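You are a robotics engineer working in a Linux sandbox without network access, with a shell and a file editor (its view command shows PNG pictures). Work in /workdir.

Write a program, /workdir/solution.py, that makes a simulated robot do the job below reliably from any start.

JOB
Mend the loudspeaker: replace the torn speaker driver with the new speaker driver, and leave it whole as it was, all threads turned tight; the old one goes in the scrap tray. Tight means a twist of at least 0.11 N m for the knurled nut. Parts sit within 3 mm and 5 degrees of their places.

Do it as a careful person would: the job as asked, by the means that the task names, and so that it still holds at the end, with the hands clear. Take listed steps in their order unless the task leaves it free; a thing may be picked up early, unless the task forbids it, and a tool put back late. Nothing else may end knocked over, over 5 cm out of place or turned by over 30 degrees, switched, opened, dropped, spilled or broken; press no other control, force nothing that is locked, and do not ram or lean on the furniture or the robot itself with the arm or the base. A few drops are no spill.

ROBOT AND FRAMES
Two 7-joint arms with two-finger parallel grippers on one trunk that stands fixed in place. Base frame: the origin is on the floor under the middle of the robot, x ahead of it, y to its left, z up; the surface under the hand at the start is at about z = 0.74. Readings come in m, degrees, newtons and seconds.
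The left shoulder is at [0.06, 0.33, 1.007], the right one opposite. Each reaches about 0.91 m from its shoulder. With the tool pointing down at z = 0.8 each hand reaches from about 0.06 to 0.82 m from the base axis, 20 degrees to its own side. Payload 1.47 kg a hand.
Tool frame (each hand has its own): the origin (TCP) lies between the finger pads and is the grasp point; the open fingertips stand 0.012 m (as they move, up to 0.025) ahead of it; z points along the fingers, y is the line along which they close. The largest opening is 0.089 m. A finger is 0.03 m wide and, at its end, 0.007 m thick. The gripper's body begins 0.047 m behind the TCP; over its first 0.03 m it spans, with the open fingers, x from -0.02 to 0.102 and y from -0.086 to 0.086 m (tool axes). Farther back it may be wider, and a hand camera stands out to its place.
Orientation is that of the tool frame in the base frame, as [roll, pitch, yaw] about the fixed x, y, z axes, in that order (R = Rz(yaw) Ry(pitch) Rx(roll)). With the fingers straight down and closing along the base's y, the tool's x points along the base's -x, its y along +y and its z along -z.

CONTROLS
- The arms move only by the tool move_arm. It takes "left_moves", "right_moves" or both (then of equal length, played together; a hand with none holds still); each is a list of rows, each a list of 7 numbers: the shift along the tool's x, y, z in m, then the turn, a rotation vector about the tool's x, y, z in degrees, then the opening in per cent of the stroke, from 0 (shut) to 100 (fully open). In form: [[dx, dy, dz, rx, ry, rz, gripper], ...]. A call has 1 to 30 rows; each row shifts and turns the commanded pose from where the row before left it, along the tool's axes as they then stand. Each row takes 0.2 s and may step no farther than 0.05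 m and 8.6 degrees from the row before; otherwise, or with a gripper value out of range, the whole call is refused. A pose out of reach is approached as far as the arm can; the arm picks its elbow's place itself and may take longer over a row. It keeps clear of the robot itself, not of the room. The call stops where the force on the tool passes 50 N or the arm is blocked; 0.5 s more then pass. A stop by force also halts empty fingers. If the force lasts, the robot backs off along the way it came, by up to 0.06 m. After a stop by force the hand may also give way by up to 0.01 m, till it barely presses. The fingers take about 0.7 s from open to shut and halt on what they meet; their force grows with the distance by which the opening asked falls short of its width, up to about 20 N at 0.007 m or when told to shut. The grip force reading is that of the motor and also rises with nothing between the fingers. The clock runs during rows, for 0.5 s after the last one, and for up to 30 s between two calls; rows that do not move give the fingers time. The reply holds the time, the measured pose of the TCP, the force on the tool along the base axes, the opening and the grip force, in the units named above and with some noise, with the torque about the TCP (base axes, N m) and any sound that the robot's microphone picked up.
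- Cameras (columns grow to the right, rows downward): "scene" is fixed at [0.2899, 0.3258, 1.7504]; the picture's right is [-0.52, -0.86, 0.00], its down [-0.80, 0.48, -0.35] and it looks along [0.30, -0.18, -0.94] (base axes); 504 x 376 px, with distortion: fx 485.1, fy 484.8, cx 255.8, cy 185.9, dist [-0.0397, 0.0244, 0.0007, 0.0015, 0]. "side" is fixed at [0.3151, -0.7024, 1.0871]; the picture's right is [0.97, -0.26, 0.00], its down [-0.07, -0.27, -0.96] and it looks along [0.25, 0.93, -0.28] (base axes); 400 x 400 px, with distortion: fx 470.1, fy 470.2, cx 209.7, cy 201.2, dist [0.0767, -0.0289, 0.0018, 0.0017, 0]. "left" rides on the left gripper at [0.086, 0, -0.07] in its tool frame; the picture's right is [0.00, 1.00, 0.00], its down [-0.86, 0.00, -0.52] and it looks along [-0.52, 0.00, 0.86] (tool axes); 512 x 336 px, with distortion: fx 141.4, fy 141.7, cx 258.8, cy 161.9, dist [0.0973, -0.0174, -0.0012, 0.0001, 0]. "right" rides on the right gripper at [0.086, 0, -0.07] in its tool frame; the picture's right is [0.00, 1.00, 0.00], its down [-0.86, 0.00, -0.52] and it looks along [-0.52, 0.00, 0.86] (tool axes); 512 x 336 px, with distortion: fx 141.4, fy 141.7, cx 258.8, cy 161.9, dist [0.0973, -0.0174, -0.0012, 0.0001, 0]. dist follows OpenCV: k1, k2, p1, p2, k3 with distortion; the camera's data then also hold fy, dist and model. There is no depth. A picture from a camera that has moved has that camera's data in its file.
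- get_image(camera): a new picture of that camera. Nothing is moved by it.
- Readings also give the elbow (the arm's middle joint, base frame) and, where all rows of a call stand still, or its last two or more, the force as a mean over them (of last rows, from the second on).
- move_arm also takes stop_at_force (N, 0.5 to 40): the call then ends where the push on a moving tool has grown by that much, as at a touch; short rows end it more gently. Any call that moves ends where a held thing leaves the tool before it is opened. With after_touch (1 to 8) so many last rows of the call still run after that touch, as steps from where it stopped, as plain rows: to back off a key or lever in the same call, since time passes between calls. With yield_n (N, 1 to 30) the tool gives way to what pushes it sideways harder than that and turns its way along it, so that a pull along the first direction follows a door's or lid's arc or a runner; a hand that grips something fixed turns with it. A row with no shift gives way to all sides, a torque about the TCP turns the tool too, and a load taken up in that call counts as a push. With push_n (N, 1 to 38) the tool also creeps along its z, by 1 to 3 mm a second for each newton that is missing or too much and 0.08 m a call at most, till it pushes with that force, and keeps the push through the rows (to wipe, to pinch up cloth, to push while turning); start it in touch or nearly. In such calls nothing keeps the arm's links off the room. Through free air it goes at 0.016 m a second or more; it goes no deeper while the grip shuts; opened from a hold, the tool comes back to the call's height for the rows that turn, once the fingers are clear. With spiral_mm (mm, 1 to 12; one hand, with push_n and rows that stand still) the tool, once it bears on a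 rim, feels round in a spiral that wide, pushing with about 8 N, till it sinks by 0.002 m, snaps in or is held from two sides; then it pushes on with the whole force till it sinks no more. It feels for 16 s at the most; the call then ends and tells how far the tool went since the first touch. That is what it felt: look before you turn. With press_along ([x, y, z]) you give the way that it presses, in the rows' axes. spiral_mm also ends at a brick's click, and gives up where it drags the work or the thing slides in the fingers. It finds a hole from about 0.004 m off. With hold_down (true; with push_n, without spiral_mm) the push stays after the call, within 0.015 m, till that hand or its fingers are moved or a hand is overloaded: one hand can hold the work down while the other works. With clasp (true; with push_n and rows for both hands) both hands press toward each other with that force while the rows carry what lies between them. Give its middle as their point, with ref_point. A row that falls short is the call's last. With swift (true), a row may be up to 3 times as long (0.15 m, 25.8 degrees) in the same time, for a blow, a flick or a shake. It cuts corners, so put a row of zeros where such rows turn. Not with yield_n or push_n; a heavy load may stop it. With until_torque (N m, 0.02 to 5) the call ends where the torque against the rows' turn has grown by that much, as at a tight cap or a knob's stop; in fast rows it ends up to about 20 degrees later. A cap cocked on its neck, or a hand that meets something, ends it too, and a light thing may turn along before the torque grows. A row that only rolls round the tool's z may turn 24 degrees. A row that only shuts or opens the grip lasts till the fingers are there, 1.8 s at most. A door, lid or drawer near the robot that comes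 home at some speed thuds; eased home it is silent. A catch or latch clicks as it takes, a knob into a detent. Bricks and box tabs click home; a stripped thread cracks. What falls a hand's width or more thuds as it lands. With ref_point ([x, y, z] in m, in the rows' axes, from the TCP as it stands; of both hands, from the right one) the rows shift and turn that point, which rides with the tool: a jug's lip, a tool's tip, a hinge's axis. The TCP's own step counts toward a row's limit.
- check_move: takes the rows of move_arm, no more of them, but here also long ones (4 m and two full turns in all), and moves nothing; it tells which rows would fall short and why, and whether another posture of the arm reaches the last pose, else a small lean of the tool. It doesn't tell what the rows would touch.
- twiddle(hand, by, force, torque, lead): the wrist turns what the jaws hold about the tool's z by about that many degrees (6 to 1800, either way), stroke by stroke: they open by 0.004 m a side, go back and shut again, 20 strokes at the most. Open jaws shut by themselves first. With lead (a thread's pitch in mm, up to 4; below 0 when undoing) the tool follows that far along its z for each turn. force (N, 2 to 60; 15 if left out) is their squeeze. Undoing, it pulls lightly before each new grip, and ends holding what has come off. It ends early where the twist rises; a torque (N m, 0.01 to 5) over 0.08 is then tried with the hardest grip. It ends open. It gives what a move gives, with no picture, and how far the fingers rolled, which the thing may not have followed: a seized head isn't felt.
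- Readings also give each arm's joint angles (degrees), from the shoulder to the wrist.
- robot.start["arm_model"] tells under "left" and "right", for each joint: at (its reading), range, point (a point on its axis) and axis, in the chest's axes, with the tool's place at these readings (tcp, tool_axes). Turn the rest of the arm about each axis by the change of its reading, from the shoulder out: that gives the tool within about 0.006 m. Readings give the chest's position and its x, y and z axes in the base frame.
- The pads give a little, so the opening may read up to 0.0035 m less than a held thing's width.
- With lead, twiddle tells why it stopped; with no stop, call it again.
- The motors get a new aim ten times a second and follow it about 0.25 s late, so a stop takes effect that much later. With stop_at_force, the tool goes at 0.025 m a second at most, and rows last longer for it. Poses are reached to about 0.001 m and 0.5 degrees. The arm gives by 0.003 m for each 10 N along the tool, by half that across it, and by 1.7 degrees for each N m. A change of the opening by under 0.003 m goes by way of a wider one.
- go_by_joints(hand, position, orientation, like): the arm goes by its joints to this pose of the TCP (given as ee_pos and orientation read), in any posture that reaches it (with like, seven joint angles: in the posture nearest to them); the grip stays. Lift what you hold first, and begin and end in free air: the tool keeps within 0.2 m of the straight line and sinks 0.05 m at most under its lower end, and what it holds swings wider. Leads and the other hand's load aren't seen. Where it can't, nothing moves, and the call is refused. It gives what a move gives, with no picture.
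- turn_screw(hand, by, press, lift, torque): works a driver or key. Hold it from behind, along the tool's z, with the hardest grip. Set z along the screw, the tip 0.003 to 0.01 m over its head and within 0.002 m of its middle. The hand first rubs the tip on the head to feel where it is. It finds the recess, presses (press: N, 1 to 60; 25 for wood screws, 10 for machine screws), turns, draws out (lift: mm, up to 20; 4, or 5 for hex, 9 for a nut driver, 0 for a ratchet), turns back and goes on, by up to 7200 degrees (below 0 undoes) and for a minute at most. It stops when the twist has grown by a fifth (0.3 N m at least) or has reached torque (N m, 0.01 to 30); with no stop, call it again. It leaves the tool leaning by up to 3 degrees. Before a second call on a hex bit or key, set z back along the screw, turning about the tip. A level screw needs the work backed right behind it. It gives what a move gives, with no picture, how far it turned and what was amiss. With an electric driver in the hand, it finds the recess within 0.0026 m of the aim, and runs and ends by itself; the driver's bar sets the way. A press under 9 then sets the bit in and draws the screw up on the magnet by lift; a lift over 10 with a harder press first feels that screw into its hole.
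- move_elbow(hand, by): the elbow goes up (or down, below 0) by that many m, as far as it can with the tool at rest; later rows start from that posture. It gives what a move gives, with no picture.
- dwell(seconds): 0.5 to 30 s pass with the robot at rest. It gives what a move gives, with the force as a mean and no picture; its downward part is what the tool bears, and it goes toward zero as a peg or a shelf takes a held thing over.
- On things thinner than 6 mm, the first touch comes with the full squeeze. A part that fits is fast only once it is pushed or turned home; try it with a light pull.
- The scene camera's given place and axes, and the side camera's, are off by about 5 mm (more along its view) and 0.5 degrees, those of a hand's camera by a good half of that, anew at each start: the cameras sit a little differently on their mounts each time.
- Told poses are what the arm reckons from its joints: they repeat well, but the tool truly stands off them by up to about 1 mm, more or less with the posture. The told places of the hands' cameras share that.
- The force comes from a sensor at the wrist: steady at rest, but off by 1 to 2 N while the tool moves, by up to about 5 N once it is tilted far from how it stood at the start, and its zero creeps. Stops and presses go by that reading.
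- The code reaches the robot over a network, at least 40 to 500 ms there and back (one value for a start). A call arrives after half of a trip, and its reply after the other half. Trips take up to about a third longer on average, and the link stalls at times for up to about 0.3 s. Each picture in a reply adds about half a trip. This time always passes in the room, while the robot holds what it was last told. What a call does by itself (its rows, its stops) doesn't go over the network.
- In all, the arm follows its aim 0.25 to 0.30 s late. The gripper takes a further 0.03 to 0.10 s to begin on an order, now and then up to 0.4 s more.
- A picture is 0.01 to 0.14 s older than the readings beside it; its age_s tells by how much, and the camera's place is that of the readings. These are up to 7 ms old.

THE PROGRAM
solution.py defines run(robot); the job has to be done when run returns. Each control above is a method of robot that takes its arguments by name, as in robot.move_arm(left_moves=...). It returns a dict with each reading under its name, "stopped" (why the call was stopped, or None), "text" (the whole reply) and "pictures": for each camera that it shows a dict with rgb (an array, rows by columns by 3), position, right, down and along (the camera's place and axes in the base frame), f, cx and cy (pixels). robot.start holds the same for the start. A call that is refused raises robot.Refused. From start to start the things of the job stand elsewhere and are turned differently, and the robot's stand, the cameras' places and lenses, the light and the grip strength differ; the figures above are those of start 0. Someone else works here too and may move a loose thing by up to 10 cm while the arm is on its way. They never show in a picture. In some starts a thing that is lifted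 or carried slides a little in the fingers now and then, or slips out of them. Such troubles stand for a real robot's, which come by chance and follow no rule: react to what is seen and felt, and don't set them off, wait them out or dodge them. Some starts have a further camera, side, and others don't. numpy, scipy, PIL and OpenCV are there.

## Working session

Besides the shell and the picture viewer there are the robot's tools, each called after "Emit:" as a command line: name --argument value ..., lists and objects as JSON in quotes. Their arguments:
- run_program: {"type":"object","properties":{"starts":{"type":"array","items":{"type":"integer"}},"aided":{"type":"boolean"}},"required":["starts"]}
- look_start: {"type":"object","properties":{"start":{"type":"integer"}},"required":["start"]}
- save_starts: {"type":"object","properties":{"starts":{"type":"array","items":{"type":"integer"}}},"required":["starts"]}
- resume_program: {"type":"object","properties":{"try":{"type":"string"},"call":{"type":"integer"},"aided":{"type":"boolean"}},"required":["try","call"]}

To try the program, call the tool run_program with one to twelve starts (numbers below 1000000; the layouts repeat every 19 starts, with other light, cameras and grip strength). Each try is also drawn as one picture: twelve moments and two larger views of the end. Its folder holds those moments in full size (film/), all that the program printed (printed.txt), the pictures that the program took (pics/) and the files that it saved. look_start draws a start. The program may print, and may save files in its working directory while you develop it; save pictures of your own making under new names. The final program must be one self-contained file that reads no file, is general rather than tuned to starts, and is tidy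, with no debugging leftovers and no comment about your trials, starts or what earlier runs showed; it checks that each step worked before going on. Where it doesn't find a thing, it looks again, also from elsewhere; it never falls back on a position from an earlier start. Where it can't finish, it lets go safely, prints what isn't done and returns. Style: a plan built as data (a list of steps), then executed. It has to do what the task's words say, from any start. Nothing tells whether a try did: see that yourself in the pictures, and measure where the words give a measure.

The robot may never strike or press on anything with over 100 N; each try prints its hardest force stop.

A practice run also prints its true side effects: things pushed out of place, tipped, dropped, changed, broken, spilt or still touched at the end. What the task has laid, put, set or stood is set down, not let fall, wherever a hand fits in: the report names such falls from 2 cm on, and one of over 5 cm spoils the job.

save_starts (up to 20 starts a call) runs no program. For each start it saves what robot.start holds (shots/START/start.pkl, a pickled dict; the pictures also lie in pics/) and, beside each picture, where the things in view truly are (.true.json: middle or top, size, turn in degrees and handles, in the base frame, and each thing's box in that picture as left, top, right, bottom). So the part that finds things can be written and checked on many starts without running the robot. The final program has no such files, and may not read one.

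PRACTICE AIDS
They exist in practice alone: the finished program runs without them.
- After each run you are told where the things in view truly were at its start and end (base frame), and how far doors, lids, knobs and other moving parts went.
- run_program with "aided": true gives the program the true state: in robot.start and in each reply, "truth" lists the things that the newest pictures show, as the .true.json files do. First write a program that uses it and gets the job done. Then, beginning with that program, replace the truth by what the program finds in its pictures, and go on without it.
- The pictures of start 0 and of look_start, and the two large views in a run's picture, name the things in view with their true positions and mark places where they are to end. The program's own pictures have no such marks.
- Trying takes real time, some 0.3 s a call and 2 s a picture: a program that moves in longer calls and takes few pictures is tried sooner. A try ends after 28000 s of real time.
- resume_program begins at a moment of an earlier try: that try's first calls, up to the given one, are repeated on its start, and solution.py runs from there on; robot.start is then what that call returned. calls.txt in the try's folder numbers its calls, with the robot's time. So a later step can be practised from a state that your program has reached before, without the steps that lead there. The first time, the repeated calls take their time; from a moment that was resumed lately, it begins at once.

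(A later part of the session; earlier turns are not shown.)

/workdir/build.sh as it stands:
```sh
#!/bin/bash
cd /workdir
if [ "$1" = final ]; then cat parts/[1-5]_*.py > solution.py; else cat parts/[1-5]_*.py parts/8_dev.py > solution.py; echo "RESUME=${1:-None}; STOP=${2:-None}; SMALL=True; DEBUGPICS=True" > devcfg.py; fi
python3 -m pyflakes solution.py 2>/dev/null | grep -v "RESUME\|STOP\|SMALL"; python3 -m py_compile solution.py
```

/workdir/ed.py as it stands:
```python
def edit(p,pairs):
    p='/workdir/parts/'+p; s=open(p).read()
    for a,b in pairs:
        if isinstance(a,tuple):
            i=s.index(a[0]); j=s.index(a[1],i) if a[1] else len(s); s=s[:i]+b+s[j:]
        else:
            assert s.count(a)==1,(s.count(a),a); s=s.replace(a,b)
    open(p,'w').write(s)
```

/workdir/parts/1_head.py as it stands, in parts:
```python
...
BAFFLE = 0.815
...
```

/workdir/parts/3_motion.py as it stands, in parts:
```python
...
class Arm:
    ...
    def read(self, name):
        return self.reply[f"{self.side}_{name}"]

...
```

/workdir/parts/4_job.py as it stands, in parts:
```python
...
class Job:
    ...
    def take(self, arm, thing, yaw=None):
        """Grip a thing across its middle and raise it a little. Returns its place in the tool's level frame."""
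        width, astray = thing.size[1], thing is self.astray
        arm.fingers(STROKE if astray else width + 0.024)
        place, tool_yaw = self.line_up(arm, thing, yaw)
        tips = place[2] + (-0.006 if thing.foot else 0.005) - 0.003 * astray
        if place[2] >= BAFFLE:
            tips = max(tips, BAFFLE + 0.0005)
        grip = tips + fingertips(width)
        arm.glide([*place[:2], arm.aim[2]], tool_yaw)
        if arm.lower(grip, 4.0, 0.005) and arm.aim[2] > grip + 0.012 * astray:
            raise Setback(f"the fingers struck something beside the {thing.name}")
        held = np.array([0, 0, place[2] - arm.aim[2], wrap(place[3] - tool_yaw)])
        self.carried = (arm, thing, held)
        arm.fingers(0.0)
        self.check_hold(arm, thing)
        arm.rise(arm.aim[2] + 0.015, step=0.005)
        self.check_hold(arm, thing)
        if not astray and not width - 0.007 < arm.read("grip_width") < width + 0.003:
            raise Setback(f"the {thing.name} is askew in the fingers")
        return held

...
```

```bash
cd /workdir; sed -n 341,700p parts/4_job.py; cat parts/5_plan.py; cat parts/8_dev.py
```

```text
        return caught

    def grip_nut(self, index, top):
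        """Grip a standing nut by its head. Returns how far its foot is under the TCP."""
        arm, grip = self.arm, top[2] + 0.015
        arm.glide([*top[:2], grip + 0.018])
        if arm.lower(grip):
            if arm.aim[2] > grip + 0.0065:
                self.nuts[index] = "lost"
                raise Setback("the fingers struck something beside the nut")
            grip = arm.aim[2] + 0.001
            arm.rise(grip)
        self.nuts[index] = "in the hand"
        arm.fingers(0.0)
        self.check_nut_held()
        return grip - top[2] + NUT_HEIGHT

    def park_nut(self, index):
        """Stand the held nut on the baffle, beside its stud."""
        arm = self.arm
        arm.rise(NUT_FREE, step=0.003)
        self.check_nut_held()
        arm.glide(self.on_cabinet(NUT_SPOTS[index], arm.aim[2]), self.crosswise(NUT_SPOTS[index]), step=0.015)
        self.check_nut_held()
        touched = arm.lower(BAFFLE + 0.026, 1.5, 0.002)
        self.check_nut_held()
        if not touched:
            raise Setback("the nut did not come to stand on the baffle")
        self.nuts[index] = "parked"
        self.release_nut()

    # ---- after a setback

    def put_nut_away(self, index):
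        """Leave the held nut on its stud if its thread holds; if not, park it."""
        if self.nut_is_caught():
            self.nuts[index] = "on its stud"
            self.release_nut()
        else:
            self.park_nut(index)

    def empty_hands(self):
        """Put down whatever is held, note what has slipped, open the fingers and draw the hands up."""
        if self.carried:
            arm, thing, held = self.carried
            if arm.read("grip_width") > 0.02:
                self.put_on_mat(thing, held, arm)
            else:
                self.carried, self.astray = None, thing
                self.places[thing.name] = np.array([*arm.aim[:2], BAFFLE, arm.yaw + held[3]])
        if "in the hand" in self.nuts:
            index = self.nuts.index("in the hand")
            if self.arm.opening == 0 and self.arm.read("grip_width") > 0.009:
                self.put_nut_away(index)
            else:
                self.nuts[index] = "lost"
        for arm in self.arms:
            if arm.opening == 0:
                arm.fingers(min(STROKE, arm.read("grip_width") + 0.012))
            arm.rise(CLEAR_HEIGHT)

    def retrieve_nut(self, index):
        """Look all over the cabinet for a nut that is not accounted for, and put it away."""
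        arm = self.arm
        arm.fingers(STROKE)
        known = [self.on_cabinet(NUT_SPOTS[other] if state == "parked" else STUDS[other], BAFFLE)[:2]
                 for other, state in enumerate(self.nuts) if state != "lost"]
        for middle in (STUDS[index] * 0.9, (0, 0), -STUDS[index]):
            views = self.look_all_round([middle] * 4, 0.89)
            tops = standing_nuts(views, self.on_cabinet(middle, BAFFLE), 0.08, BAFFLE + np.arange(0.017, 0.03, 0.001))
            strays = [top for top in tops if all(np.linalg.norm(top[:2] - point) > 0.008 for point in known)]
            if strays:
                top = min(strays, key=lambda top: np.linalg.norm(top - self.on_cabinet(STUDS[index], BAFFLE)))
                arm.fingers(NUT_OPENING + 0.004)
                arm.hover(top, 0.885, self.crosswise(into_place(self.cabinet, top)[:2]))
                self.grip_nut(index, top)
                return self.put_nut_away(index)
        raise Setback("a nut is not to be found")

    def recover(self):
        """Bring everything back to a known place."""
        self.empty_hands()
        if CABINET.name in self.places:
            self.arm.aim_is_sure = False
            self.spot(self.arm, CABINET)
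        if self.astray:
            self.move_to_mat(self.astray, self.arm)
        while "lost" in self.nuts:
            self.retrieve_nut(self.nuts.index("lost"))
        self.in_trouble = False

    def give_up(self):
        """Leave everything at rest and the hands clear."""
        troubles = (Setback, self.robot.Refused)
        with suppress(*troubles):
            self.empty_hands()
        for arm in self.arms:
            with suppress(*troubles):
                if arm.opening == 0:
                    arm.lower(TABLE + fingertips(0.0))
                    arm.fingers(min(STROKE, arm.read("grip_width") + 0.012))
                arm.rest()

    # ---- the steps of the plan

    def get_bearings(self):
        self.survey()
        for thing in (CABINET, NEW_DRIVER, SCRAP_TRAY):
            self.find(thing)
        self.arm = arm = min(self.arms, key=lambda arm: max(
            arm.distance(self.on_cabinet(stud, BAFFLE)) for stud in STUDS))
        self.spot(arm, CABINET)
        arm.fingers(0.0)
        top = BAFFLE + GRILLE_HEIGHT + fingertips(0.0)
        arm.glide(self.on_cabinet((0, 0), top + 0.012))
        if not arm.lower(top - 0.010, 2.0, 0.002):
            raise Setback("the fingers did not find the top of the grille")
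        arm.datum[2] += arm.aim[2] - top
        arm.aim[2] = top
        arm.rise(CLEAR_HEIGHT)
        arm.fingers(STROKE)
        self.calibrate(0.93)

    def remove_grille(self):
        self.places.setdefault(GRILLE.name, self.cabinet)
        if self.rests_at[GRILLE.name] == TABLE:
            return
        self.cabinet_look = CABINET
        self.move_to_mat(GRILLE, self.arm)

    def study_cabinet(self):
        self.cabinet_look = OPEN_CABINET
        self.arm.fingers(STROKE)
        self.over_cabinet()
        self.calibrate(0.89)

    def remove_nut(self, index):
        if self.nuts[index] == "parked":
            return
        self.straddle_nut(STUDS[index], -SWING / 2)
        self.nuts[index] = "in the hand"
        for stroke in range(24):
            self.turn_nut(SWING)
            if stroke >= 6 and not self.nut_is_caught() and not self.nut_is_caught():
                return self.park_nut(index)
        raise Setback("the nut does not come off")

    def scrap_torn_driver(self):
        torn = self.places.setdefault(TORN_DRIVER.name, self.cabinet)
        arm = self.arm
        if arm.distance(self.places[SCRAP_TRAY.name]) > REACH:
            arm = self.other_arm(arm)
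            if torn[2] >= BAFFLE:
                self.move_to_mat(TORN_DRIVER, self.arm, arm)
        tray = self.spot(arm, SCRAP_TRAY)
        self.set_down(arm, TORN_DRIVER, self.take(arm, TORN_DRIVER), tray, arm.easy_yaw(tray, tray[3]), TRAY_FLOOR)
        tray = self.spot(arm, SCRAP_TRAY)
        if self.glance(arm, TORN_DRIVER) == np.inf:
            self.spot(arm, TORN_DRIVER)
        if outside(tray, SCRAP_TRAY.size, corners_of(TORN_DRIVER, self.places[TORN_DRIVER.name])).max() > 0:
            self.astray = TORN_DRIVER
            raise Setback("the torn driver is not in the scrap tray")

    def sight_held(self, thing, held):
        """Measure how a thing sits in the fingers. Returns that, and the picture with the thing left out."""
        view, tool = self.arm.look(), self.arm.place()
        guess = np.append(from_place(tool, held[:3]), tool[3] + held[3])
        fit = refine([view], thing, guess, play=IN_HAND, spans=VERY_WIDE)
        if fit.share < SEEN:
            raise Setback(f"the {thing.name} does not sit in the fingers as it should")
        view.hide(corners_of(thing, fit.place))
        return np.append(into_place(tool, fit.place[:3]), wrap(fit.place[3] - tool[3])), view

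    def bring_over_seat(self, held, height):
        """Line a held thing up with its seat on the cabinet, its origin at this height."""
        arm = self.arm
        yaw = arm.yaw + wrap(2 * (self.cabinet[3] - held[3] - arm.yaw)) / 2
        arm.glide(self.on_cabinet((0, 0), height) - about_z(yaw) @ held[:3], yaw)

    def carry_to_cabinet(self, thing, held):
        """Carry a thing to beside the cabinet, from where both can be seen, look, and go on over the seat."""
        arm = self.arm
        yaw = arm.easy_yaw(self.cabinet, self.cabinet[3])
        for beside in sorted((self.on_cabinet((0, y), BAFFLE) for y in (-0.145, 0.145)), key=arm.distance):
            self.carry(arm, thing, beside, yaw)
            held, view = self.sight_held(thing, held)
            if self.sight_cabinet(view):
                self.carry(arm, thing, self.cabinet, yaw)
                return held
        raise Setback("the cabinet is not where it was")

    def check_seated(self, thing, gap):
        """Look whether a thing that has been let go lies flat in its place, within this gap of the baffle."""
        arm = self.arm
        arm.hover(self.cabinet, 0.89, arm.yaw)
        view = arm.look()
        self.sight_cabinet(view)
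        fit = refine([view], thing, self.cabinet, play=ON_SEAT, spans=VERY_WIDE)
        if fit.share < SEEN or np.linalg.norm(fit.place[:3] - self.cabinet[:3]) > gap or fit.tilt > 3:
            self.astray = thing
            raise Setback(f"the {thing.name} does not lie flat in its place")

    def fit_new_driver(self):
        arm = self.arm
        held = self.take(arm, NEW_DRIVER)
        held = self.carry_to_cabinet(NEW_DRIVER, held)
        self.bring_over_seat(held, BAFFLE + MAGNET + 0.012)
        for attempt in range(6):
            for height in (STUD_HEIGHT + 0.008, STUD_HEIGHT + 0.004):
                held, view = self.sight_held(NEW_DRIVER, held)
                if not self.sight_cabinet(view):
                    raise Setback("the cabinet is not where it was")
                self.bring_over_seat(held, BAFFLE + height)
            on_studs = BAFFLE + STUD_HEIGHT - held[2]
            arm.lower(BAFFLE + 0.018, 2.5, 0.002)
            self.check_hold(arm, NEW_DRIVER)
            if arm.aim[2] > on_studs - 0.003:
                arm.play([arm.row()] * 3, push_n=4, spiral_mm=2)
            if arm.aim[2] < on_studs - 0.003:
                break
            arm.rise(on_studs + 0.006)
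        else:
            raise Setback("the new driver does not go over the studs")
        self.let_go(arm, NEW_DRIVER, self.cabinet)
        self.check_seated(NEW_DRIVER, 0.003)

    def fit_nut(self, index):
        """Set a parked nut on its stud, a little to one side after the other, till its thread takes."""
        if self.nuts[index] == "on its stud":
            return
        arm, stud = self.arm, STUDS[index]
        arm.fingers(NUT_OPENING + 0.004)
        view = self.over_cabinet(NUT_SPOTS[index], self.crosswise(NUT_SPOTS[index]))
        top = find_bore(view, self.on_cabinet(NUT_SPOTS[index], BAFFLE + NUT_HEIGHT), 0.007)
        if top is None:
            self.nuts[index] = "lost"
            raise Setback("the nut is not where it was put")
        on_tip = BAFFLE + STUD_HEIGHT + self.grip_nut(index, top)
        off_centre = into_place(arm.place(), top)[0]
        for nudge in NUDGES:
            arm.rise(on_tip + 0.006, step=0.005)
            self.check_nut_held()
            yaw = self.crosswise(stud)
            aside = about_z(yaw) @ (nudge[0] - off_centre, nudge[1], 0)
            arm.glide(self.on_cabinet(stud, on_tip + 0.006) + aside, yaw, step=0.015)
            self.check_nut_held()
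            arm.lower(on_tip - 0.007, 2.0, 0.002)
            self.check_nut_held()
            if arm.aim[2] > on_tip - 0.0042:
                arm.play(arm.rows_turning(24, 12) + arm.rows_turning(-24, 12) + [arm.row()] * 2, push_n=2.5)
            arm.move(arm.aim - (0, 0, 0.001), pointing_down(arm.yaw))
            self.turn_nut(-SWING, regrip=False)
            if self.nut_is_caught():
                self.nuts[index] = "on its stud"
                return self.release_nut()
        raise Setback("the nut does not take the thread")

    def run_nut_down(self, index):
        self.straddle_nut(STUDS[index], SWING / 2)
        if not any(self.turn_nut(-SWING, until_torque=SNUG) for _ in range(14)):
            raise Setback("the nut does not come down on the driver")
        self.release_nut()

    def tighten_nut(self, index):
        """Turn till the fingers slip over the knurl, then measure that the nut stands a tight twist."""
        arm = self.arm
        self.straddle_nut(STUDS[index], SWING / 2)
        zero = arm.twist()
        for attempt in range(8):
            for _ in range(1 if attempt else 4):
                self.turn_nut(-SWING)
            self.regrip_nut(SWING / 2)
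            missing = max(0.03, TIGHT - (arm.twist() - zero))
            if self.turn_nut(-100, regrip=False, per_row=6, until_torque=missing):
                return self.release_nut()
        raise Setback("the nut does not come tight")

    def lay_grille(self):
        """Lay the grille in its seat, feeling for that if it rests on the blocks that locate it."""
        arm = self.arm
        turn = arm.easy_yaw(self.cabinet, self.cabinet[3]) - self.cabinet[3]
        held = self.take(arm, GRILLE, self.places[GRILLE.name][3] + turn)
        self.cabinet_look = OPEN_CABINET
        for _ in range(4):
            held, _ = self.sight_held(GRILLE, self.carry_to_cabinet(GRILLE, held))
            self.bring_over_seat(held, BAFFLE + 0.028)
            seated = BAFFLE - held[2]
            arm.lower(seated + 0.007, 3.0, 0.003)
            self.check_hold(arm, GRILLE)
            if arm.aim[2] < seated + 0.009:
                arm.lower(seated - 0.003, 4.0, 0.002)
                if arm.aim[2] > seated + 0.0025:
                    arm.play([arm.row()] * 3, push_n=6, spiral_mm=3)
                self.check_hold(arm, GRILLE)
                return self.let_go(arm, GRILLE, self.cabinet)
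        raise Setback("the grille does not go over the nuts")

    def fit_grille(self):
        """Lay the grille on, then press on its rim till it is heard to snap in."""
        arm = self.arm
        self.cabinet_look = CABINET
        self.lay_grille()
        self.cabinet_look = CABINET
        self.check_seated(GRILLE, 0.005)
        arm.fingers(0.044)
        top = BAFFLE + GRILLE_HEIGHT + fingertips(0.044)
        for along in (0.0, 0.06, -0.06):
            arm.glide(self.on_cabinet((along, 0), top + 0.01))
            arm.lower(top - 0.004, 6.0, 0.002)
            arm.rise(top + 0.01)
            if arm.sounds[-1:] == ["snap"]:
                return self.check_seated(GRILLE, 0.003)
        raise Setback("the grille does not snap in")

    def stand_clear(self):
        for arm in self.arms:
            arm.rest()


# ------------------------------------------------------------------------------------ the plan

# After a step that is not vital has failed, the rest is still worth doing.
Step = namedtuple("Step", "what action arguments vital", defaults=[(), True])
TRIES = 6

PLAN = [
    Step("find the loudspeaker, the new driver and the scrap tray", Job.get_bearings),
    Step("take the grille off", Job.remove_grille),
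    Step("measure the open cabinet", Job.study_cabinet),
    *[Step(f"take nut {index + 1} off", Job.remove_nut, (index,)) for index in range(4)],
    Step("put the torn driver in the scrap tray", Job.scrap_torn_driver),
    Step("put the new driver in", Job.fit_new_driver),
    *[step for index in range(4) for step in (
        Step(f"put nut {index + 1} on", Job.fit_nut, (index,)),
        Step(f"screw nut {index + 1} down", Job.run_nut_down, (index,)))],
    *[Step(f"turn nut {index + 1} tight", Job.tighten_nut, (index,), vital=False) for index in range(4)],
    Step("put the grille back", Job.fit_grille),
    Step("take the hands away", Job.stand_clear),
]


def carry_out(job, step):
    """Try a step a few times. Returns whether it worked."""
    for _ in range(TRIES):
        try:
            if job.in_trouble:
                job.recover()
            step.action(job, *step.arguments)
            return True
        except (Setback, job.robot.Refused) as trouble:
            print(f"Setback while trying to {step.what}: {trouble}.")
            job.in_trouble = True
    return False


def run(robot):
    job, undone = Job(robot), []
    for number, step in enumerate(PLAN):
        if carry_out(job, step):
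            continue
        undone += PLAN[number:] if step.vital else [step]
        if step.vital:
            job.give_up()
            break
    print("Not done: " + "; ".join(step.what for step in undone) if undone else "The loudspeaker is mended.")

# ======== development only
import pickle, sys, os, traceback
np.set_printoptions(precision=4, suppress=True, linewidth=200)
exec(open('/workdir/devcfg.py').read())
_n=[0]; TRUTH={}; LOG=open('log.txt','w'); CALLS=[0]
def log(*a): print(*a,file=LOG,flush=True)
def note_truth(rep):
    names={}
    for t in rep.get('truth') or []: names.setdefault(t['name'],[]).append(t)
    TRUTH.update(names); return names
def brief(names): return ' '.join(f"{k.split()[0] if 'driver' in k else k.split()[-1]}:{[(t['centre'],t['yaw'],t['tilt']) for t in v]}".replace(', ',',') for k,v in names.items() if any(w in k for w in('nut','driver','grille','cabinet')))
class Spy:
    def __init__(s,r):
        s.r=r; s.start=r.start; s.Refused=r.Refused
        dummy={k:[0,0,1.] for k in('position','right','down','along')}
        if RESUME: s.start=dict(r.start,pictures={'left':dummy,'right':dummy})
    def __getattr__(s,name):
        def call(**kw):
            rep=getattr(s.r,name)(**kw); CALLS[0]+=1; names=note_truth(rep)
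            f=sys._getframe(1); st=[]
            while f and len(st)<9:
                if f.f_code.co_name not in('play','run','move','dev_look','wrapped'): st.append(f.f_code.co_name)
                if f.f_code.co_name=='run': break
                f=f.f_back
            st='<'.join(st[:3])
            if name=='get_image':
                _n[0]+=1; s.last=rep; log(CALLS[0],'PIC',_n[0],kw['camera'],st,brief(names))
                if kw['camera']=='scene': pickle.dump(dict(pic=rep['pictures']['scene'],pose=None,width=None,side='scene',truth=dict(TRUTH),mount=None),open(f'v{_n[0]:03d}_scene.pkl','wb'))
            else:
                h=kw.get('hand') or ('left' if 'left_moves' in kw else 'right')
                extra=[l for l in rep['text'].split('\n') if not l.startswith(('left_','right_','chest','time','left joints','right joints','stopped in'))]
                log(CALLS[0],rep['time'],h[0],st,{k:v for k,v in kw.items() if k in('stop_at_force','until_torque','push_n')} or '',rep[h+'_ee_pos'],rep[h+'_orientation'],'F',rep.get(h+'_mean force') or rep[h+'_contact_force'],'T',rep[h+'_ft_torque'][2],'w',rep[h+'_grip_width'],rep[h+'_grip_force'],(rep['stopped'] or '')[10:120].replace('(left hand): ','').replace('the force on the tool changed by as much as was asked','TOUCH').split(';')[0],extra or '')
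            return rep
        return call
_look=Arm.look
def dev_look(self):
    v=_look(self); picture=dict(self.robot.last['pictures'][self.side],told=dict((k,self.robot.last['pictures'][self.side][k]) for k in('position','right','down','along')),position=v.position,right=v.axes[0],down=v.axes[1],along=v.axes[2])
    pickle.dump(dict(pic=picture,pose=self.pose(),width=self.read('grip_width'),side=self.side,truth=dict(TRUTH),mount=self.mount.copy(),places=dict(JOB[0].places)),open(f'v{_n[0]:03d}_{self.side}.pkl','wb'))
    return v
Arm.look=dev_look; JOB=[None]
def spy_on(name,fmt):
    inner=globals()[name]
    def wrapped(*a,**k):
        r=inner(*a,**k); log('    ',name,fmt(a,k,r)); return r
    globals()[name]=wrapped
spy_on('refine',lambda a,k,r:f"{a[1].name} {r.place} tilt {r.tilt:.1f} share {r.share:.2f}"+(f" mount {a[0][0].mount}" if k.get('calibrate') else ''))
spy_on("search",lambda a,k,r:f"{a[1].name} "+" ".join(f"{p} {s:.2f}" for p,s in r[:2]))
spy_on("find_bore",lambda a,k,r:f"{r} off {r is not None and 1000*(r-a[1])[:2]}"); spy_on("standing_nuts",lambda a,k,r:str(r))
def state(job):
    return dict(job={k:v for k,v in job.__dict__.items() if k not in('robot','arms','arm','views','cabinet_look')},look=[CABINET,OPEN_CABINET,CLOSED_CABINET].index(job.cabinet_look) if False else [job.cabinet_look is t for t in(CLOSED_CABINET,OPEN_CABINET,CABINET)].index(True),views=[v.__dict__ for v in job.views],arm=job.arms.index(job.arm),arms=[{k:v for k,v in a.__dict__.items() if k!='robot'} for a in job.arms])
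_run=run; _Job=Job; _init=Job.__init__
def dev_init(job,robot):
    _init(job,robot); JOB[0]=job
    if RESUME:
        S=pickle.load(open(f'/workdir/runs/{RESUME[0]}/state{RESUME[1]:02d}.pkl','rb')); job.__dict__.update(S['job']); job.arm=job.arms[S['arm']]; job.cabinet_look=(CLOSED_CABINET,OPEN_CABINET,CABINET)[S['look']]
        for a,d in zip(job.arms,S['arms']): a.__dict__.update(d)
        job.views=[]
        for d in S['views']: v=View.__new__(View); v.__dict__.update(d); job.views.append(v)
        CALLS[0]=S['calls']
Job.__init__=dev_init
def dev_pics(job):
    if DEBUGPICS: job.arm.look(); job.robot.get_image(camera='scene')
def dev_step(k,step):
    def action(job,*a):
        if not os.path.exists(f'state{k:02d}.pkl'):
            S=state(job); S['calls']=CALLS[0]
            S['views']=[{**d,'maps':{n:m.astype(np.float32) for n,m in d['maps'].items() if n in('light','neutral') or k<1}} for d in S['views']] if SMALL else S['views']
            pickle.dump(S,open(f'state{k:02d}.pkl','wb'))
        log('=====',k,step.what,'after call',CALLS[0])
        try: return step.action(job,*a)
        except Exception as e:
            log('!!!!!',repr(e)); dev_pics(job); log(traceback.format_exc(limit=-3) if not isinstance(e,Setback) else ''); raise
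    return step._replace(action=action)
PLAN[:]=[dev_step(k,s) for k,s in enumerate(PLAN)][(RESUME[1] if RESUME else 0):STOP]
def run(robot):
    note_truth(robot.start)
    try: _run(Spy(robot))
    except Exception as e: log(traceback.format_exc()); print('CRASH',repr(e)[:200])
```

```bash
cd /workdir; ./build.sh; cat devcfg.py; ls runs | tail -5; df -h /workdir | tail -1
```

```text
RESUME=None; STOP=None; SMALL=True; DEBUGPICS=True
030_start31
031_start31
032_start23
033_start31
034_start31
/dev/vda        252G  5.5G   76G   7% /
```

Emit:
run_program --starts '[30]' --aided true

```text
start 30: the program ran to its end; ended at 1474 s after 755 calls; force stops 0; side effects: none; picture: runs/035_start30/film.png
truly, at the start (base frame, m): loudspeaker cabinet middle [0.672, 0.047, 0.783], turned -55.0 degrees; new speaker driver middle [0.743, 0.273, 0.761], turned 172.0 degrees; speaker grille middle [0.654, 0.074, 0.828], turned -55.0 degrees; speaker scrap top [0.636, -0.239, 0.744], turned -58.0 degrees; scrap tray middle [0.636, -0.239, 0.754], turned -58.0 degrees
truly, at the end (base frame, m): loudspeaker cabinet middle [0.672, 0.048, 0.783], turned -55.0 degrees; new speaker driver middle [0.654, 0.074, 0.806], turned 125.0 degrees; speaker grille middle [0.654, 0.074, 0.828], turned -55.0 degrees; torn speaker driver middle [0.637, -0.241, 0.765], turned -58.0 degrees; speaker scrap top [0.636, -0.239, 0.744], turned -58.0 degrees
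Setback while trying to put the torn driver in the scrap tray: the torn driver is askew in the fingers.
The loudspeaker is mended.
```

View /workdir/runs/035_start30/film.png

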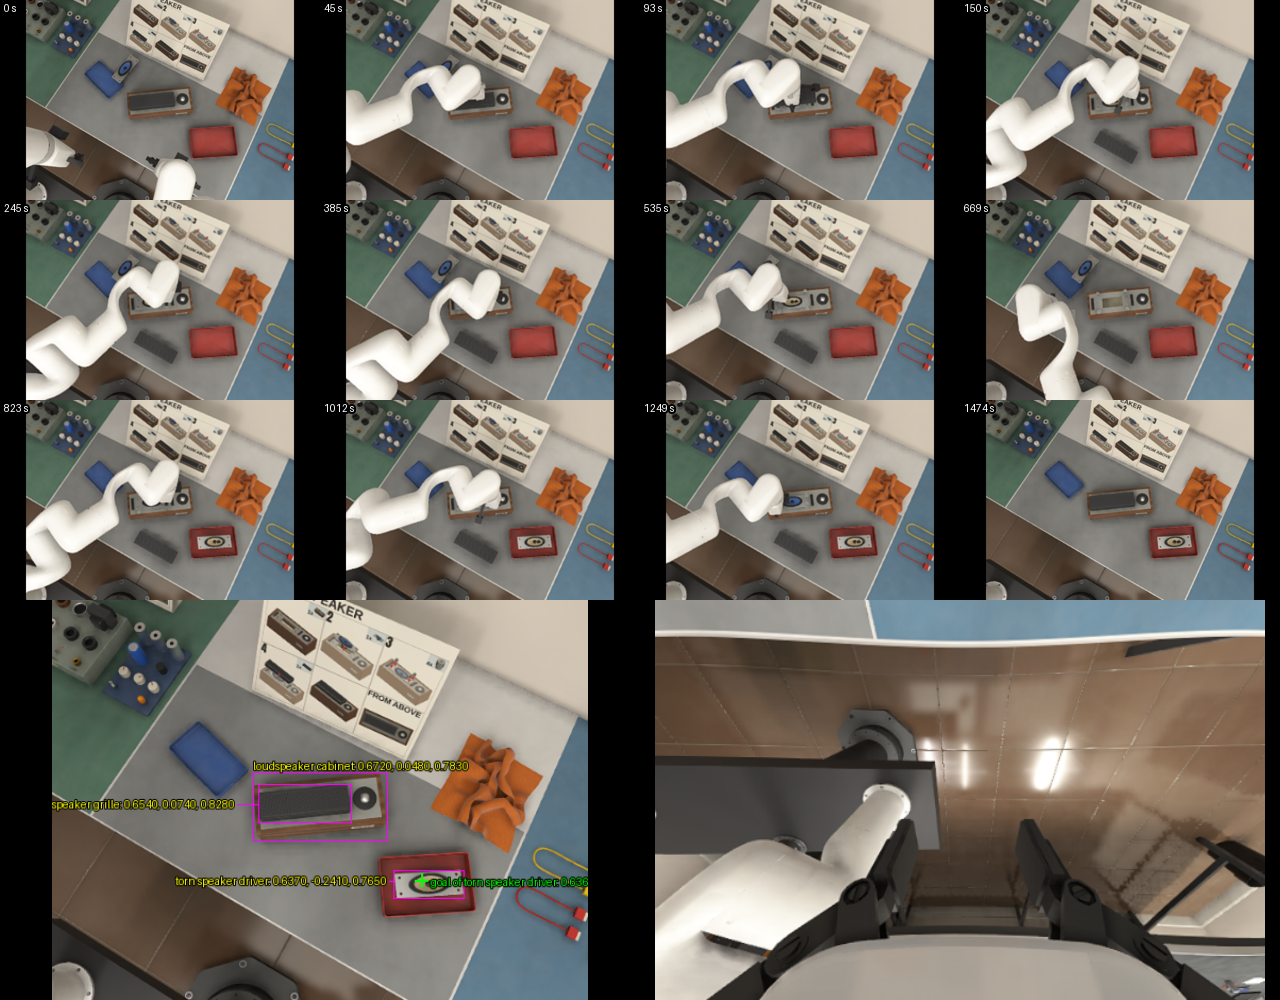

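```bash
cd /workdir; grep -n '=====\|!!!!!' runs/035_start30/log.txt | sed -n 7,12p; awk '/===== 7 /{f=1} /===== 8 /{f=0} f' runs/035_start30/log.txt | cut -c1-260 | head -70
```

```text
292:===== 6 take nut 4 off after call 237
336:===== 7 put the torn driver in the scrap tray after call 279
357:!!!!! Setback('the torn driver is askew in the fingers')
380:===== 7 put the torn driver in the scrap tray after call 313
439:===== 8 put the new driver in after call 353
496:===== 9 put nut 1 on after call 395
===== 7 put the torn driver in the scrap tray after call 279
280 578.3 l fingers<take<move_to_mat  [0.6532, 0.145, 0.8807] [180.0, 0.0, 34.7] F [0.22, -0.16, -0.12] T 0.0 w 0.0759 0.0  
281 579.5 l rise<hover<spot  [0.6529, 0.1445, 0.9111] [179.9, 0.0, 34.8] F [-0.1, -0.1, -0.5] T 0.0 w 0.0759 0.0  
282 581.0 l glide<hover<spot  [0.6217, 0.0508, 0.966] [180.0, -0.1, 34.8] F [0.6, 0.0, -0.1] T -0.01 w 0.0759 0.0  
283 582.8 l travel<hover<spot  [0.6216, 0.0504, 0.9662] [179.9, -0.1, 35.2] F [0.4, -0.2, -0.2] T -0.01 w 0.0759 0.1  
284 583.9 l look<glance<spot  [0.6215, 0.0501, 0.9658] [180.0, 0.0, 35.2] F [0.38, -0.21, -0.22] T 0.0 w 0.0759 0.1  
285 PIC 21 left look<glance<spot cabinet:[([0.672,0.048,0.783],-55.0,0)] new:[([0.743,0.273,0.761],172.0,0)] nut:[([0.587,0.099,0.823],-31.0,0),([0.654,0.145,0.823],-14.0,0),([0.656,0.002,0.823],-77.0,0),([0.721,0.048,0.823],-149.0,0)] grille:[([0.496,-0.03,0.
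     search torn driver [  0.6542   0.076    0.815  -55.0915] 0.52 [  0.6782   0.124    0.815  -55.0915] 0.29
     refine torn driver [  0.6538   0.0741   0.8147 -55.082 ] tilt 0.0 share 0.94
     refine torn driver [  0.6806   0.1224   0.8152 -58.6288] tilt 0.0 share 0.17
     refine torn driver [  0.7474   0.0313   0.815  -54.884 ] tilt 0.0 share 0.15
286 586.3 l glide<hover<line_up  [0.6216, 0.0503, 0.9654] [-179.9, -0.1, -58.4] F [0.0, -0.2, -0.2] T -0.01 w 0.0759 0.0  
287 587.9 l glide<hover<line_up  [0.654, 0.0743, 0.8906] [180.0, 0.2, -55.0] F [0.0, -0.2, -0.3] T -0.01 w 0.0759 0.1  
288 589.0 l lower<line_up<take {'stop_at_force': 4.0} [0.654, 0.0743, 0.8907] [-179.9, 0.1, -55.0] F [0.32, -0.24, 0.0] T 0.0 w 0.0759 0.0  
289 590.1 l look<line_up<take  [0.654, 0.0743, 0.8906] [-179.9, 0.1, -55.0] F [0.32, -0.23, -0.03] T 0.0 w 0.0759 0.1  
290 PIC 22 left look<line_up<take cabinet:[([0.672,0.048,0.783],-55.0,0)] new:[([0.743,0.273,0.761],172.0,0)] nut:[([0.587,0.099,0.823],-31.0,0),([0.654,0.145,0.823],-14.0,0),([0.656,0.002,0.823],-77.0,0),([0.721,0.048,0.823],-149.0,0)] grille:[([0.496,-0.03,0
     refine torn driver [  0.654    0.0738   0.8156 -55.2   ] tilt 0.0 share 0.77
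291 591.7 l glide<take<move_to_mat  [0.6539, 0.0743, 0.8906] [-179.9, 0.1, -55.0] F [0.3, -0.2, 0.1] T 0.0 w 0.0759 0.1  
292 594.8 l lower<take<move_to_mat {'stop_at_force': 4.0} [0.6546, 0.0741, 0.8392] [-179.9, 0.1, -55.0] F [0.3, -0.1, 0.1] T 0.01 w 0.0759 0.0  
293 596.8 l fingers<take<move_to_mat  [0.6549, 0.0732, 0.842] [-179.9, -0.3, -55.0] F [0.02, -0.75, 3.06] T 0.01 w 0.044 27.2  
294 599.2 l rise<take<move_to_mat  [0.6541, 0.0733, 0.8546] [-179.8, -0.2, -55.0] F [0.4, -0.3, -1.6] T 0.0 w 0.044 27.1  
!!!!! Setback('the torn driver is askew in the fingers')
295 600.3 l look<dev_pics<action  [0.6541, 0.0734, 0.8544] [-179.8, -0.2, -55.0] F [0.35, -0.3, -1.66] T 0.0 w 0.044 27.2  
296 PIC 23 left look<dev_pics<action cabinet:[([0.672,0.048,0.783],-55.0,0)] new:[([0.743,0.273,0.761],172.0,0)] nut:[([0.656,0.002,0.823],-77.0,0),([0.721,0.048,0.823],-149.0,0)] grille:[([0.496,-0.03,0.753],-90.0,0)] torn:[([0.654,0.074,0.819],-55.0,0)]
297 PIC 24 scene dev_pics<action<carry_out cabinet:[([0.672,0.048,0.783],-55.0,0)] new:[([0.743,0.273,0.761],172.0,0)] nut:[([0.587,0.099,0.823],-31.0,0),([0.656,0.002,0.823],-77.0,0),([0.721,0.048,0.823],-149.0,0)] grille:[([0.496,-0.03,0.753],-90.0,0)] torn:

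298 603.6 l rise<carry<set_down  [0.6542, 0.0737, 0.9118] [-179.8, -0.2, -55.0] F [0.3, -0.2, -1.6] T 0.0 w 0.044 27.2  
299 604.7 l rise<hover<carry  [0.6541, 0.0736, 0.9112] [-179.8, -0.2, -55.0] F [0.36, -0.2, -1.62] T -0.01 w 0.044 27.2  
300 607.0 l glide<hover<carry  [0.6541, 0.074, 0.9111] [-179.9, 0.0, 108.9] F [0.2, -0.6, -1.5] T -0.01 w 0.044 26.9  
301 609.0 l glide<hover<carry  [0.4894, 0.235, 0.9107] [-179.9, -0.1, 120.1] F [0.5, -0.1, -1.4] T 0.0 w 0.044 27.4  
302 610.5 l travel<hover<carry  [0.49, 0.2352, 0.9108] [-179.9, -0.1, 120.1] F [0.5, -0.3, -1.6] T 0.0 w 0.044 27.5  
303 611.8 l glide<set_down<put_on_mat  [0.4902, 0.2347, 0.8437] [-179.9, -0.1, 120.0] F [0.5, -0.3, -1.3] T 0.0 w 0.044 27.8  
304 615.5 l lower<set_down<put_on_mat {'stop_at_force': 2.5} [0.4899, 0.235, 0.797] [-179.9, -0.1, 120.1] F [0.0, 0.0, 0.0] T 0.0 w 0.044 27.6  row 14 TOUCH 
305 616.8 l fingers<let_go<set_down  [0.49, 0.235, 0.797] [-179.9, -0.1, 120.1] F [0.39, -0.28, -0.18] T 0.01 w 0.0625 0.1  
306 618.0 l rise<let_go<set_down  [0.49, 0.235, 0.847] [-179.9, 0.0, 120.1] F [0.3, -0.3, -0.3] T 0.01 w 0.0625 0.0  
307 619.3 l rise<empty_hands<recover  [0.4899, 0.2352, 0.9112] [-179.9, 0.0, 120.0] F [0.0, -0.5, -0.7] T -0.01 w 0.0625 0.1  
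308 620.4 l rise<hover<spot  [0.4901, 0.2353, 0.9109] [-179.9, -0.1, 120.1] F [0.41, -0.23, -0.31] T 0.0 w 0.0625 0.1  
309 622.1 l glide<hover<spot  [0.4901, 0.2353, 0.9109] [-179.8, 0.0, 48.8] F [0.4, -0.2, -0.3] T 0.0 w 0.0625 0.0  
310 624.1 l glide<hover<spot  [0.6218, 0.0506, 0.9659] [-179.8, 0.1, 34.8] F [0.5, -0.5, 0.3] T 0.0 w 0.0625 0.1  
311 625.5 l travel<hover<spot  [0.6213, 0.0507, 0.9659] [-180.0, 0.0, 34.9] F [0.3, -0.4, 0.1] T -0.01 w 0.0625 0.1  
312 626.6 l look<glance<spot  [0.6211, 0.0502, 0.9656] [-180.0, 0.1, 34.8] F [0.37, -0.26, -0.24] T 0.0 w 0.0625 0.0  
313 PIC 25 left look<glance<spot cabinet:[([0.672,0.048,0.783],-55.0,0)] new:[([0.743,0.273,0.761],172.0,0)] nut:[([0.587,0.099,0.823],-31.0,0),([0.654,0.145,0.823],-14.0,0),([0.656,0.002,0.823],-77.0,0),([0.721,0.048,0.823],-149.0,0)] grille:[([0.496,-0.03,0.
     search cabinet [  0.6542   0.076    0.815  -55.0915] 0.85
     refine cabinet [  0.6539   0.0741   0.8144 -55.0934] tilt 0.0 share 0.94
===== 7 put the torn driver in the scrap tray after call 313
314 628.5 l rise<rest<work_with  [0.6217, 0.0499, 1.0306] [-180.0, 0.1, 34.8] F [0.1, -0.4, -0.8] T 0.0 w 0.0625 0.0  
315 631.7 l travel<rest<work_with  [0.2496, 0.5495, 1.0805] [-179.9, 0.1, 0.3] F [0.6, -0.4, -0.2] T 0.01 w 0.0625 0.1  
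316 634.2 r travel<work_with<spot  [0.4194, -0.2498, 0.9998] [179.9, 0.0, 0.1] F [0.2, 0.6, 0.3] T 0.0 w 0.0888 0.0  
317 635.4 r glide<hover<spot  [0.4198, -0.2501, 0.9998] [-180.0, 0.0, 38.4] F [0.2, 0.1, 0.2] T -0.01 w 0.0888 0.1  
318 637.3 r glide<hover<spot  [0.5986, -0.2692, 0.9207] [-179.8, -0.1, 32.2] F [1.1, 0.0, 0.9] T 0.01 w 0.0888 0.4  
319 638.4 r glide<hover<spot  [0.5958, -0.2682, 0.9195] [180.0, 0.0, 32.2] F [0.2, 0.4, 0.2] T 0.0 w 0.0888 0.1  
320 639.5 r glide<hover<spot  [0.598, -0.269, 0.9196] [-180.0, 0.0, 32.3] F [0.3, 0.4, 0.2] T -0.02 w 0.0888 0.0  
321 640.7 r travel<hover<spot  [0.5969, -0.2688, 0.9198] [180.0, 0.0, 32.2] F [0.5, 0.5, 0.2] T -0.01 w 0.0888 0.1  
322 641.8 r look<glance<spot  [0.5975, -0.2687, 0.9197] [180.0, 0.0, 32.2] F [0.32, 0.3, 0.25] T -0.01 w 0.0888 0.0  
323 PIC 26 right look<glance<spot cabinet:[([0.672,0.048,0.783],-55.0,0)] new:[([0.743,0.273,0.761],172.0,0)] nut:[([0.587,0.099,0.823],-31.0,0),([0.654,0.145,0.823],-14.0,0),([0.656,0.002,0.823],-77.0,0),([0.721,0.048,0.823],-149.0,0)] grille:[([0.496,-0.03,0
     search scrap tray [  0.6432  -0.2415   0.74   -57.7719] 1.00 [  0.6252  -0.2115   0.74   -57.7719] 0.59
     refine scrap tray [  0.6371  -0.2408   0.7412 -57.5802] tilt 0.0 share 0.96
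     refine scrap tray [  0.6205  -0.2148   0.7414 -57.588 ] tilt 0.0 share 0.41
     refine scrap tray [  0.6567  -0.2717   0.7414 -57.5717] tilt 0.0 share 0.40
     refine scrap tray [  0.603   -0.2624   0.7411 -57.5816] tilt 0.0 share 0.35
324 643.6 r fingers<take<scrap_torn_driver  [0.5975, -0.2687, 0.9197] [-180.0, 0.0, 32.3] F [0.32, 0.34, 0.31] T -0.01 w 0.0759 0.0  
325 645.1 r glide<hover<spot  [0.5975, -0.2685, 0.9199] [-179.9, 0.0, -17.5] F [0.3, -0.1, 0.2] T 0.01 w 0.0759 0.1  
326 648.8 r glide<hover<spot  [0.4553, 0.2147, 0.9201] [179.9, -0.1, 30.0] F [0.4, 0.3, 0.5] T -0.01 w 0.0759 0.0  
327 649.9 r look<glance<spot  [0.4551, 0.2147, 0.9199] [179.9, -0.1, 29.9] F [0.26, 0.18, 0.29] T -0.01 w 0.0759 0.1  
328 PIC 27 right look<glance<spot cabinet:[([0.672,0.048,0.783],-55.0,0)] new:[([0.743,0.273,0.761],172.0,0)] nut:[([0.587,0.099,0.823],-31.0,0),([0.654,0.145,0.823],-14.0,0),([0.656,0.002,0.823],-77.0,0),([0.721,0.048,0.823],-149.0,0)] grille:[([0.496,-0.03,0
     search torn driver [  0.49    0.232   0.77  116.   ] 0.63 [  0.595   0.145   0.77  100.   ] 0.54
     refine torn driver [  0.4913   0.2326   0.7709 120.0221] tilt 0.0 share 0.95
     refine torn driver [ 0.5929  0.1434  0.7701 99.2167] tilt 0.0 share 0.07
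     refine torn driver [   0.6121    0.1747    0.7699 -164.736 ] tilt 0.0 share 0.15
     refine torn driver [  0.3746   0.3468   0.77   174.966 ] tilt 0.0 share 0.05
```

```bash
cd /workdir; ls -l --time-style=full-iso runs/035_start30 | awk '{print $7,$9}' | sort | sed -n '2,3p;$p'; stat -c '%y' solution.py; for r in runs/029_* runs/02[5-8]_*; do [ -f $r/log.txt ] && awk '/===== 7 /{f=1} /===== 8 /{f=0} f' $r/log.txt | grep -B1 'fingers<take' | grep -v PIC| sed -n 4,5p | cut -c1-170; done | head -60; grep -n -A32 'def take' parts_bak2/4_job.py
```

```text
00:00:00.000000000 calls.txt
00:00:00.000000000 film.png
03:35:51.884266298 film
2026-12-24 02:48:04.559972453 +0000
275 535.3 l lower<take<hand_over {'stop_at_force': 4.0} [0.6059, 0.1795, 0.8383] [-179.9, 0.1, 55.6] F [0.4, 0.3, -0.3] T 0.03 w 0.0763 0.1  
276 537.2 l fingers<take<hand_over  [0.6068, 0.1798, 0.842] [179.9, 0.0, 55.7] F [0.31, 0.84, 4.1] T 0.02 w 0.044 27.5  
281 573.8 l lower<take<hand_over {'stop_at_force': 4.0} [0.7189, 0.2044, 0.838] [179.9, -0.1, -94.6] F [0.2, 0.7, 0.3] T 0.0 w 0.076 0.1  
282 575.9 l fingers<take<hand_over  [0.7188, 0.2044, 0.8379] [179.9, -0.1, -94.6] F [0.17, 0.56, 0.49] T -0.02 w 0.0521 27.5  
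285 517.0 r lower<take<scrap_torn_driver {'stop_at_force': 4.0} [0.5336, 0.0907, 0.8376] [-179.8, 0.0, 76.5] F [-0.1, 0.2, 0.9] T 0.0 w 0.076 0.0  
286 518.9 r fingers<take<scrap_torn_driver  [0.5341, 0.0904, 0.838] [-179.9, -0.1, 76.4] F [0.25, -0.09, 0.96] T 0.0 w 0.052 24.8  
284 504.4 l lower<take<hand_over {'stop_at_force': 4.0} [0.6372, 0.182, 0.8383] [179.8, 0.1, 48.3] F [-0.5, 0.4, -0.1] T 0.01 w 0.0756 0.1  
285 506.2 l fingers<take<hand_over  [0.6375, 0.1831, 0.8411] [179.8, 0.0, 48.2] F [-2.3, 1.33, 2.49] T -0.01 w 0.0483 27.4  
266 489.0 l lower<take<scrap_torn_driver {'stop_at_force': 4.0} [0.4758, 0.1992, 0.837] [-179.9, -0.2, 67.8] F [0.3, -0.2, 0.0] T 0.0 w 0.0759 0.2  
267 490.9 l fingers<take<scrap_torn_driver  [0.4757, 0.1992, 0.8372] [-180.0, -0.2, 67.8] F [0.16, -0.04, 0.4] T 0.02 w 0.0522 28.0  
282 614.6 l lower<take<hand_over {'stop_at_force': 4.0} [0.68, 0.1599, 0.8377] [179.9, -0.1, 48.5] F [-0.2, -0.3, -0.4] T 0.01 w 0.076 0.2  
283 616.7 l fingers<take<hand_over  [0.68, 0.1601, 0.8377] [180.0, -0.2, 48.5] F [-0.31, -0.19, -0.02] T 0.02 w 0.052 26.9  
263 521.7 l lower<take<hand_over {'stop_at_force': 4.0} [0.5509, 0.1105, 0.8382] [179.9, 0.1, -110.6] F [0.4, -0.1, 0.3] T 0.02 w 0.076 0.2  
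264 523.7 l fingers<take<hand_over  [0.5507, 0.1106, 0.8385] [179.8, 0.1, -110.1] F [0.61, -0.1, 0.53] T 0.04 w 0.052 27.6  
265 522.9 l lower<take<hand_over {'stop_at_force': 4.0} [0.5761, 0.1189, 0.838] [-180.0, 0.0, -100.6] F [-0.1, 0.0, 0.3] T 0.0 w 0.076 0.1  
266 524.8 l fingers<take<hand_over  [0.5766, 0.1184, 0.8423] [-179.8, -0.1, -100.6] F [-0.29, 0.15, 4.23] T 0.01 w 0.044 27.5  
282 565.4 l lower<take<hand_over {'stop_at_force': 4.0} [0.6214, 0.1445, 0.8374] [179.9, -0.1, 69.7] F [-0.9, 0.2, -0.2] T -0.03 w 0.0766 0.0  
283 567.3 l fingers<take<hand_over  [0.621, 0.145, 0.8404] [179.6, 0.0, 69.7] F [-3.44, 1.03, 3.53] T -0.01 w 0.0485 28.1  
273 583.6 l lower<take<hand_over {'stop_at_force': 4.0} [0.5642, 0.1572, 0.8386] [179.9, -0.1, -101.6] F [-0.6, -0.2, -0.2] T 0.0 w 0.076 0.1  
274 585.8 l fingers<take<hand_over  [0.5652, 0.1571, 0.841] [179.7, -0.1, -101.5] F [-0.09, 0.4, 3.28] T -0.11 w 0.0484 23.1  
264 477.3 l lower<take<scrap_torn_driver {'stop_at_force': 4.0} [0.5717, 0.2453, 0.8378] [-179.8, 0.1, -62.7] F [0.2, -0.1, -0.2] T -0.02 w 0.076 0.1  
265 478.9 l fingers<take<scrap_torn_driver  [0.5716, 0.2451, 0.8379] [-179.8, 0.1, -62.7] F [0.26, -0.28, 0.13] T 0.01 w 0.052 27.6  
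183:    def take(self, arm, thing, yaw=None):
184-        """Grip a thing across its middle and raise it a little. Returns its place in the tool's level frame."""
185-        width = thing.size[1]
186-        arm.fingers(width + 0.024)
187-        for _ in range(4):
188-            place = self.spot(arm, thing)
189-            tool_yaw = self.grip_yaw(arm, place, yaw)
190-            arm.hover(place, place[2] + 0.075, tool_yaw)
191-            fit = refine([arm.look()], thing, place, LEVEL, WIDE)
192-            shift = into_place(place, fit.place[:3]) * (1, 1, 0)
193-            if fit.share > SEEN and np.linalg.norm(shift) < 0.012:
194-                place = self.remember(thing, np.append(from_place(place, shift * (0.5, 1, 1)), fit.place[3]))
195-                break
196-        else:
197-            raise Setback(f"the {thing.name} does not stay put")
198-        tool_yaw += wrap(2 * (place[3] - tool_yaw)) / 2
199-        tips = place[2] + (-0.006 if thing.foot else 0.005)
200-        if place[2] >= BAFFLE:
201-            tips = max(tips, BAFFLE + 0.0005)
202-        grip = tips + fingertips(width)
203-        held = np.array([0, 0, place[2] - grip, wrap(place[3] - tool_yaw)])
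204-        arm.glide([*place[:2], grip + 0.035], tool_yaw)
205-        if arm.lower(grip, 4.0, 0.005):
206-            raise Setback(f"the fingers struck something beside the {thing.name}")
207-        self.carried = (thing, held)
208-        arm.fingers(0.0)
209-        self.check_hold(arm, thing)
210-        arm.rise(grip + 0.015, step=0.005)
211-        self.check_hold(arm, thing)
212-        return held
213-
214-    def grip_yaw(self, arm, place, wanted):
215-        """Of the two ways round to grip a thing, the one that suits the wrist and clears the cabinet."""
```

```bash
cd /workdir; for r in runs/0{2,3}*; do echo "$(stat -c '%y' $r/film | cut -c1-19) $r $(wc -l < $r/calls.txt)"; done | tail -52; uptime; nproc
```

```text
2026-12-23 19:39:48 runs/020_start0 97
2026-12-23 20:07:49 runs/020_start10 571
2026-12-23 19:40:03 runs/020_start3 93
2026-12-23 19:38:44 runs/020_start8 65
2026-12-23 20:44:17 runs/021_start10 625
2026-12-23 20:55:07 runs/022_start10 825
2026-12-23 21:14:08 runs/023_start10 759
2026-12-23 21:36:31 runs/024_start0 321
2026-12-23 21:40:44 runs/024_start3 407
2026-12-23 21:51:40 runs/024_start8 609
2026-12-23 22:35:33 runs/026_start27 652
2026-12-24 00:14:28 runs/027_start27 644
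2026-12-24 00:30:38 runs/028_start27 686
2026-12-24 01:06:49 runs/029_start19 692
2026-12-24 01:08:57 runs/029_start20 713
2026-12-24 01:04:49 runs/029_start21 672
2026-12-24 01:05:19 runs/029_start22 697
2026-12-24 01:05:57 runs/029_start23 697
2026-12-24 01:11:29 runs/029_start25 713
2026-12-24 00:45:35 runs/029_start26 263
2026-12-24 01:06:16 runs/029_start28 702
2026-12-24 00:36:59 runs/029_start30 86
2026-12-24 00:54:37 runs/029_start31 490
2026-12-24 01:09:26 runs/029_start32 709
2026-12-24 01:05:53 runs/029_start33 829
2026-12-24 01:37:33 runs/030_start31 421
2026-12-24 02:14:37 runs/031_start31 413
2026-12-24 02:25:16 runs/032_start23 234
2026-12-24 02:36:48 runs/033_start31 648
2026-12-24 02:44:10 runs/034_start31 505
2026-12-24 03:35:51 runs/035_start30 755
 03:39:14 up 10:59,  0 users,  load average: 0.15, 0.03, 0.01
2
```

```bash
cd /workdir; python3 - <<'E'
from ed import edit
edit('4_job.py',[("tips = max(tips, BAFFLE + 0.0005)","tips = max(tips, BAFFLE - 0.0008)"),
("if not astray and not width - 0.007 < arm.read(\"grip_width\") < width + 0.003:","if not astray and not width - 0.010 < arm.read(\"grip_width\") < width + 0.003:")])
E
./build.sh
```

```text
(no output)
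```

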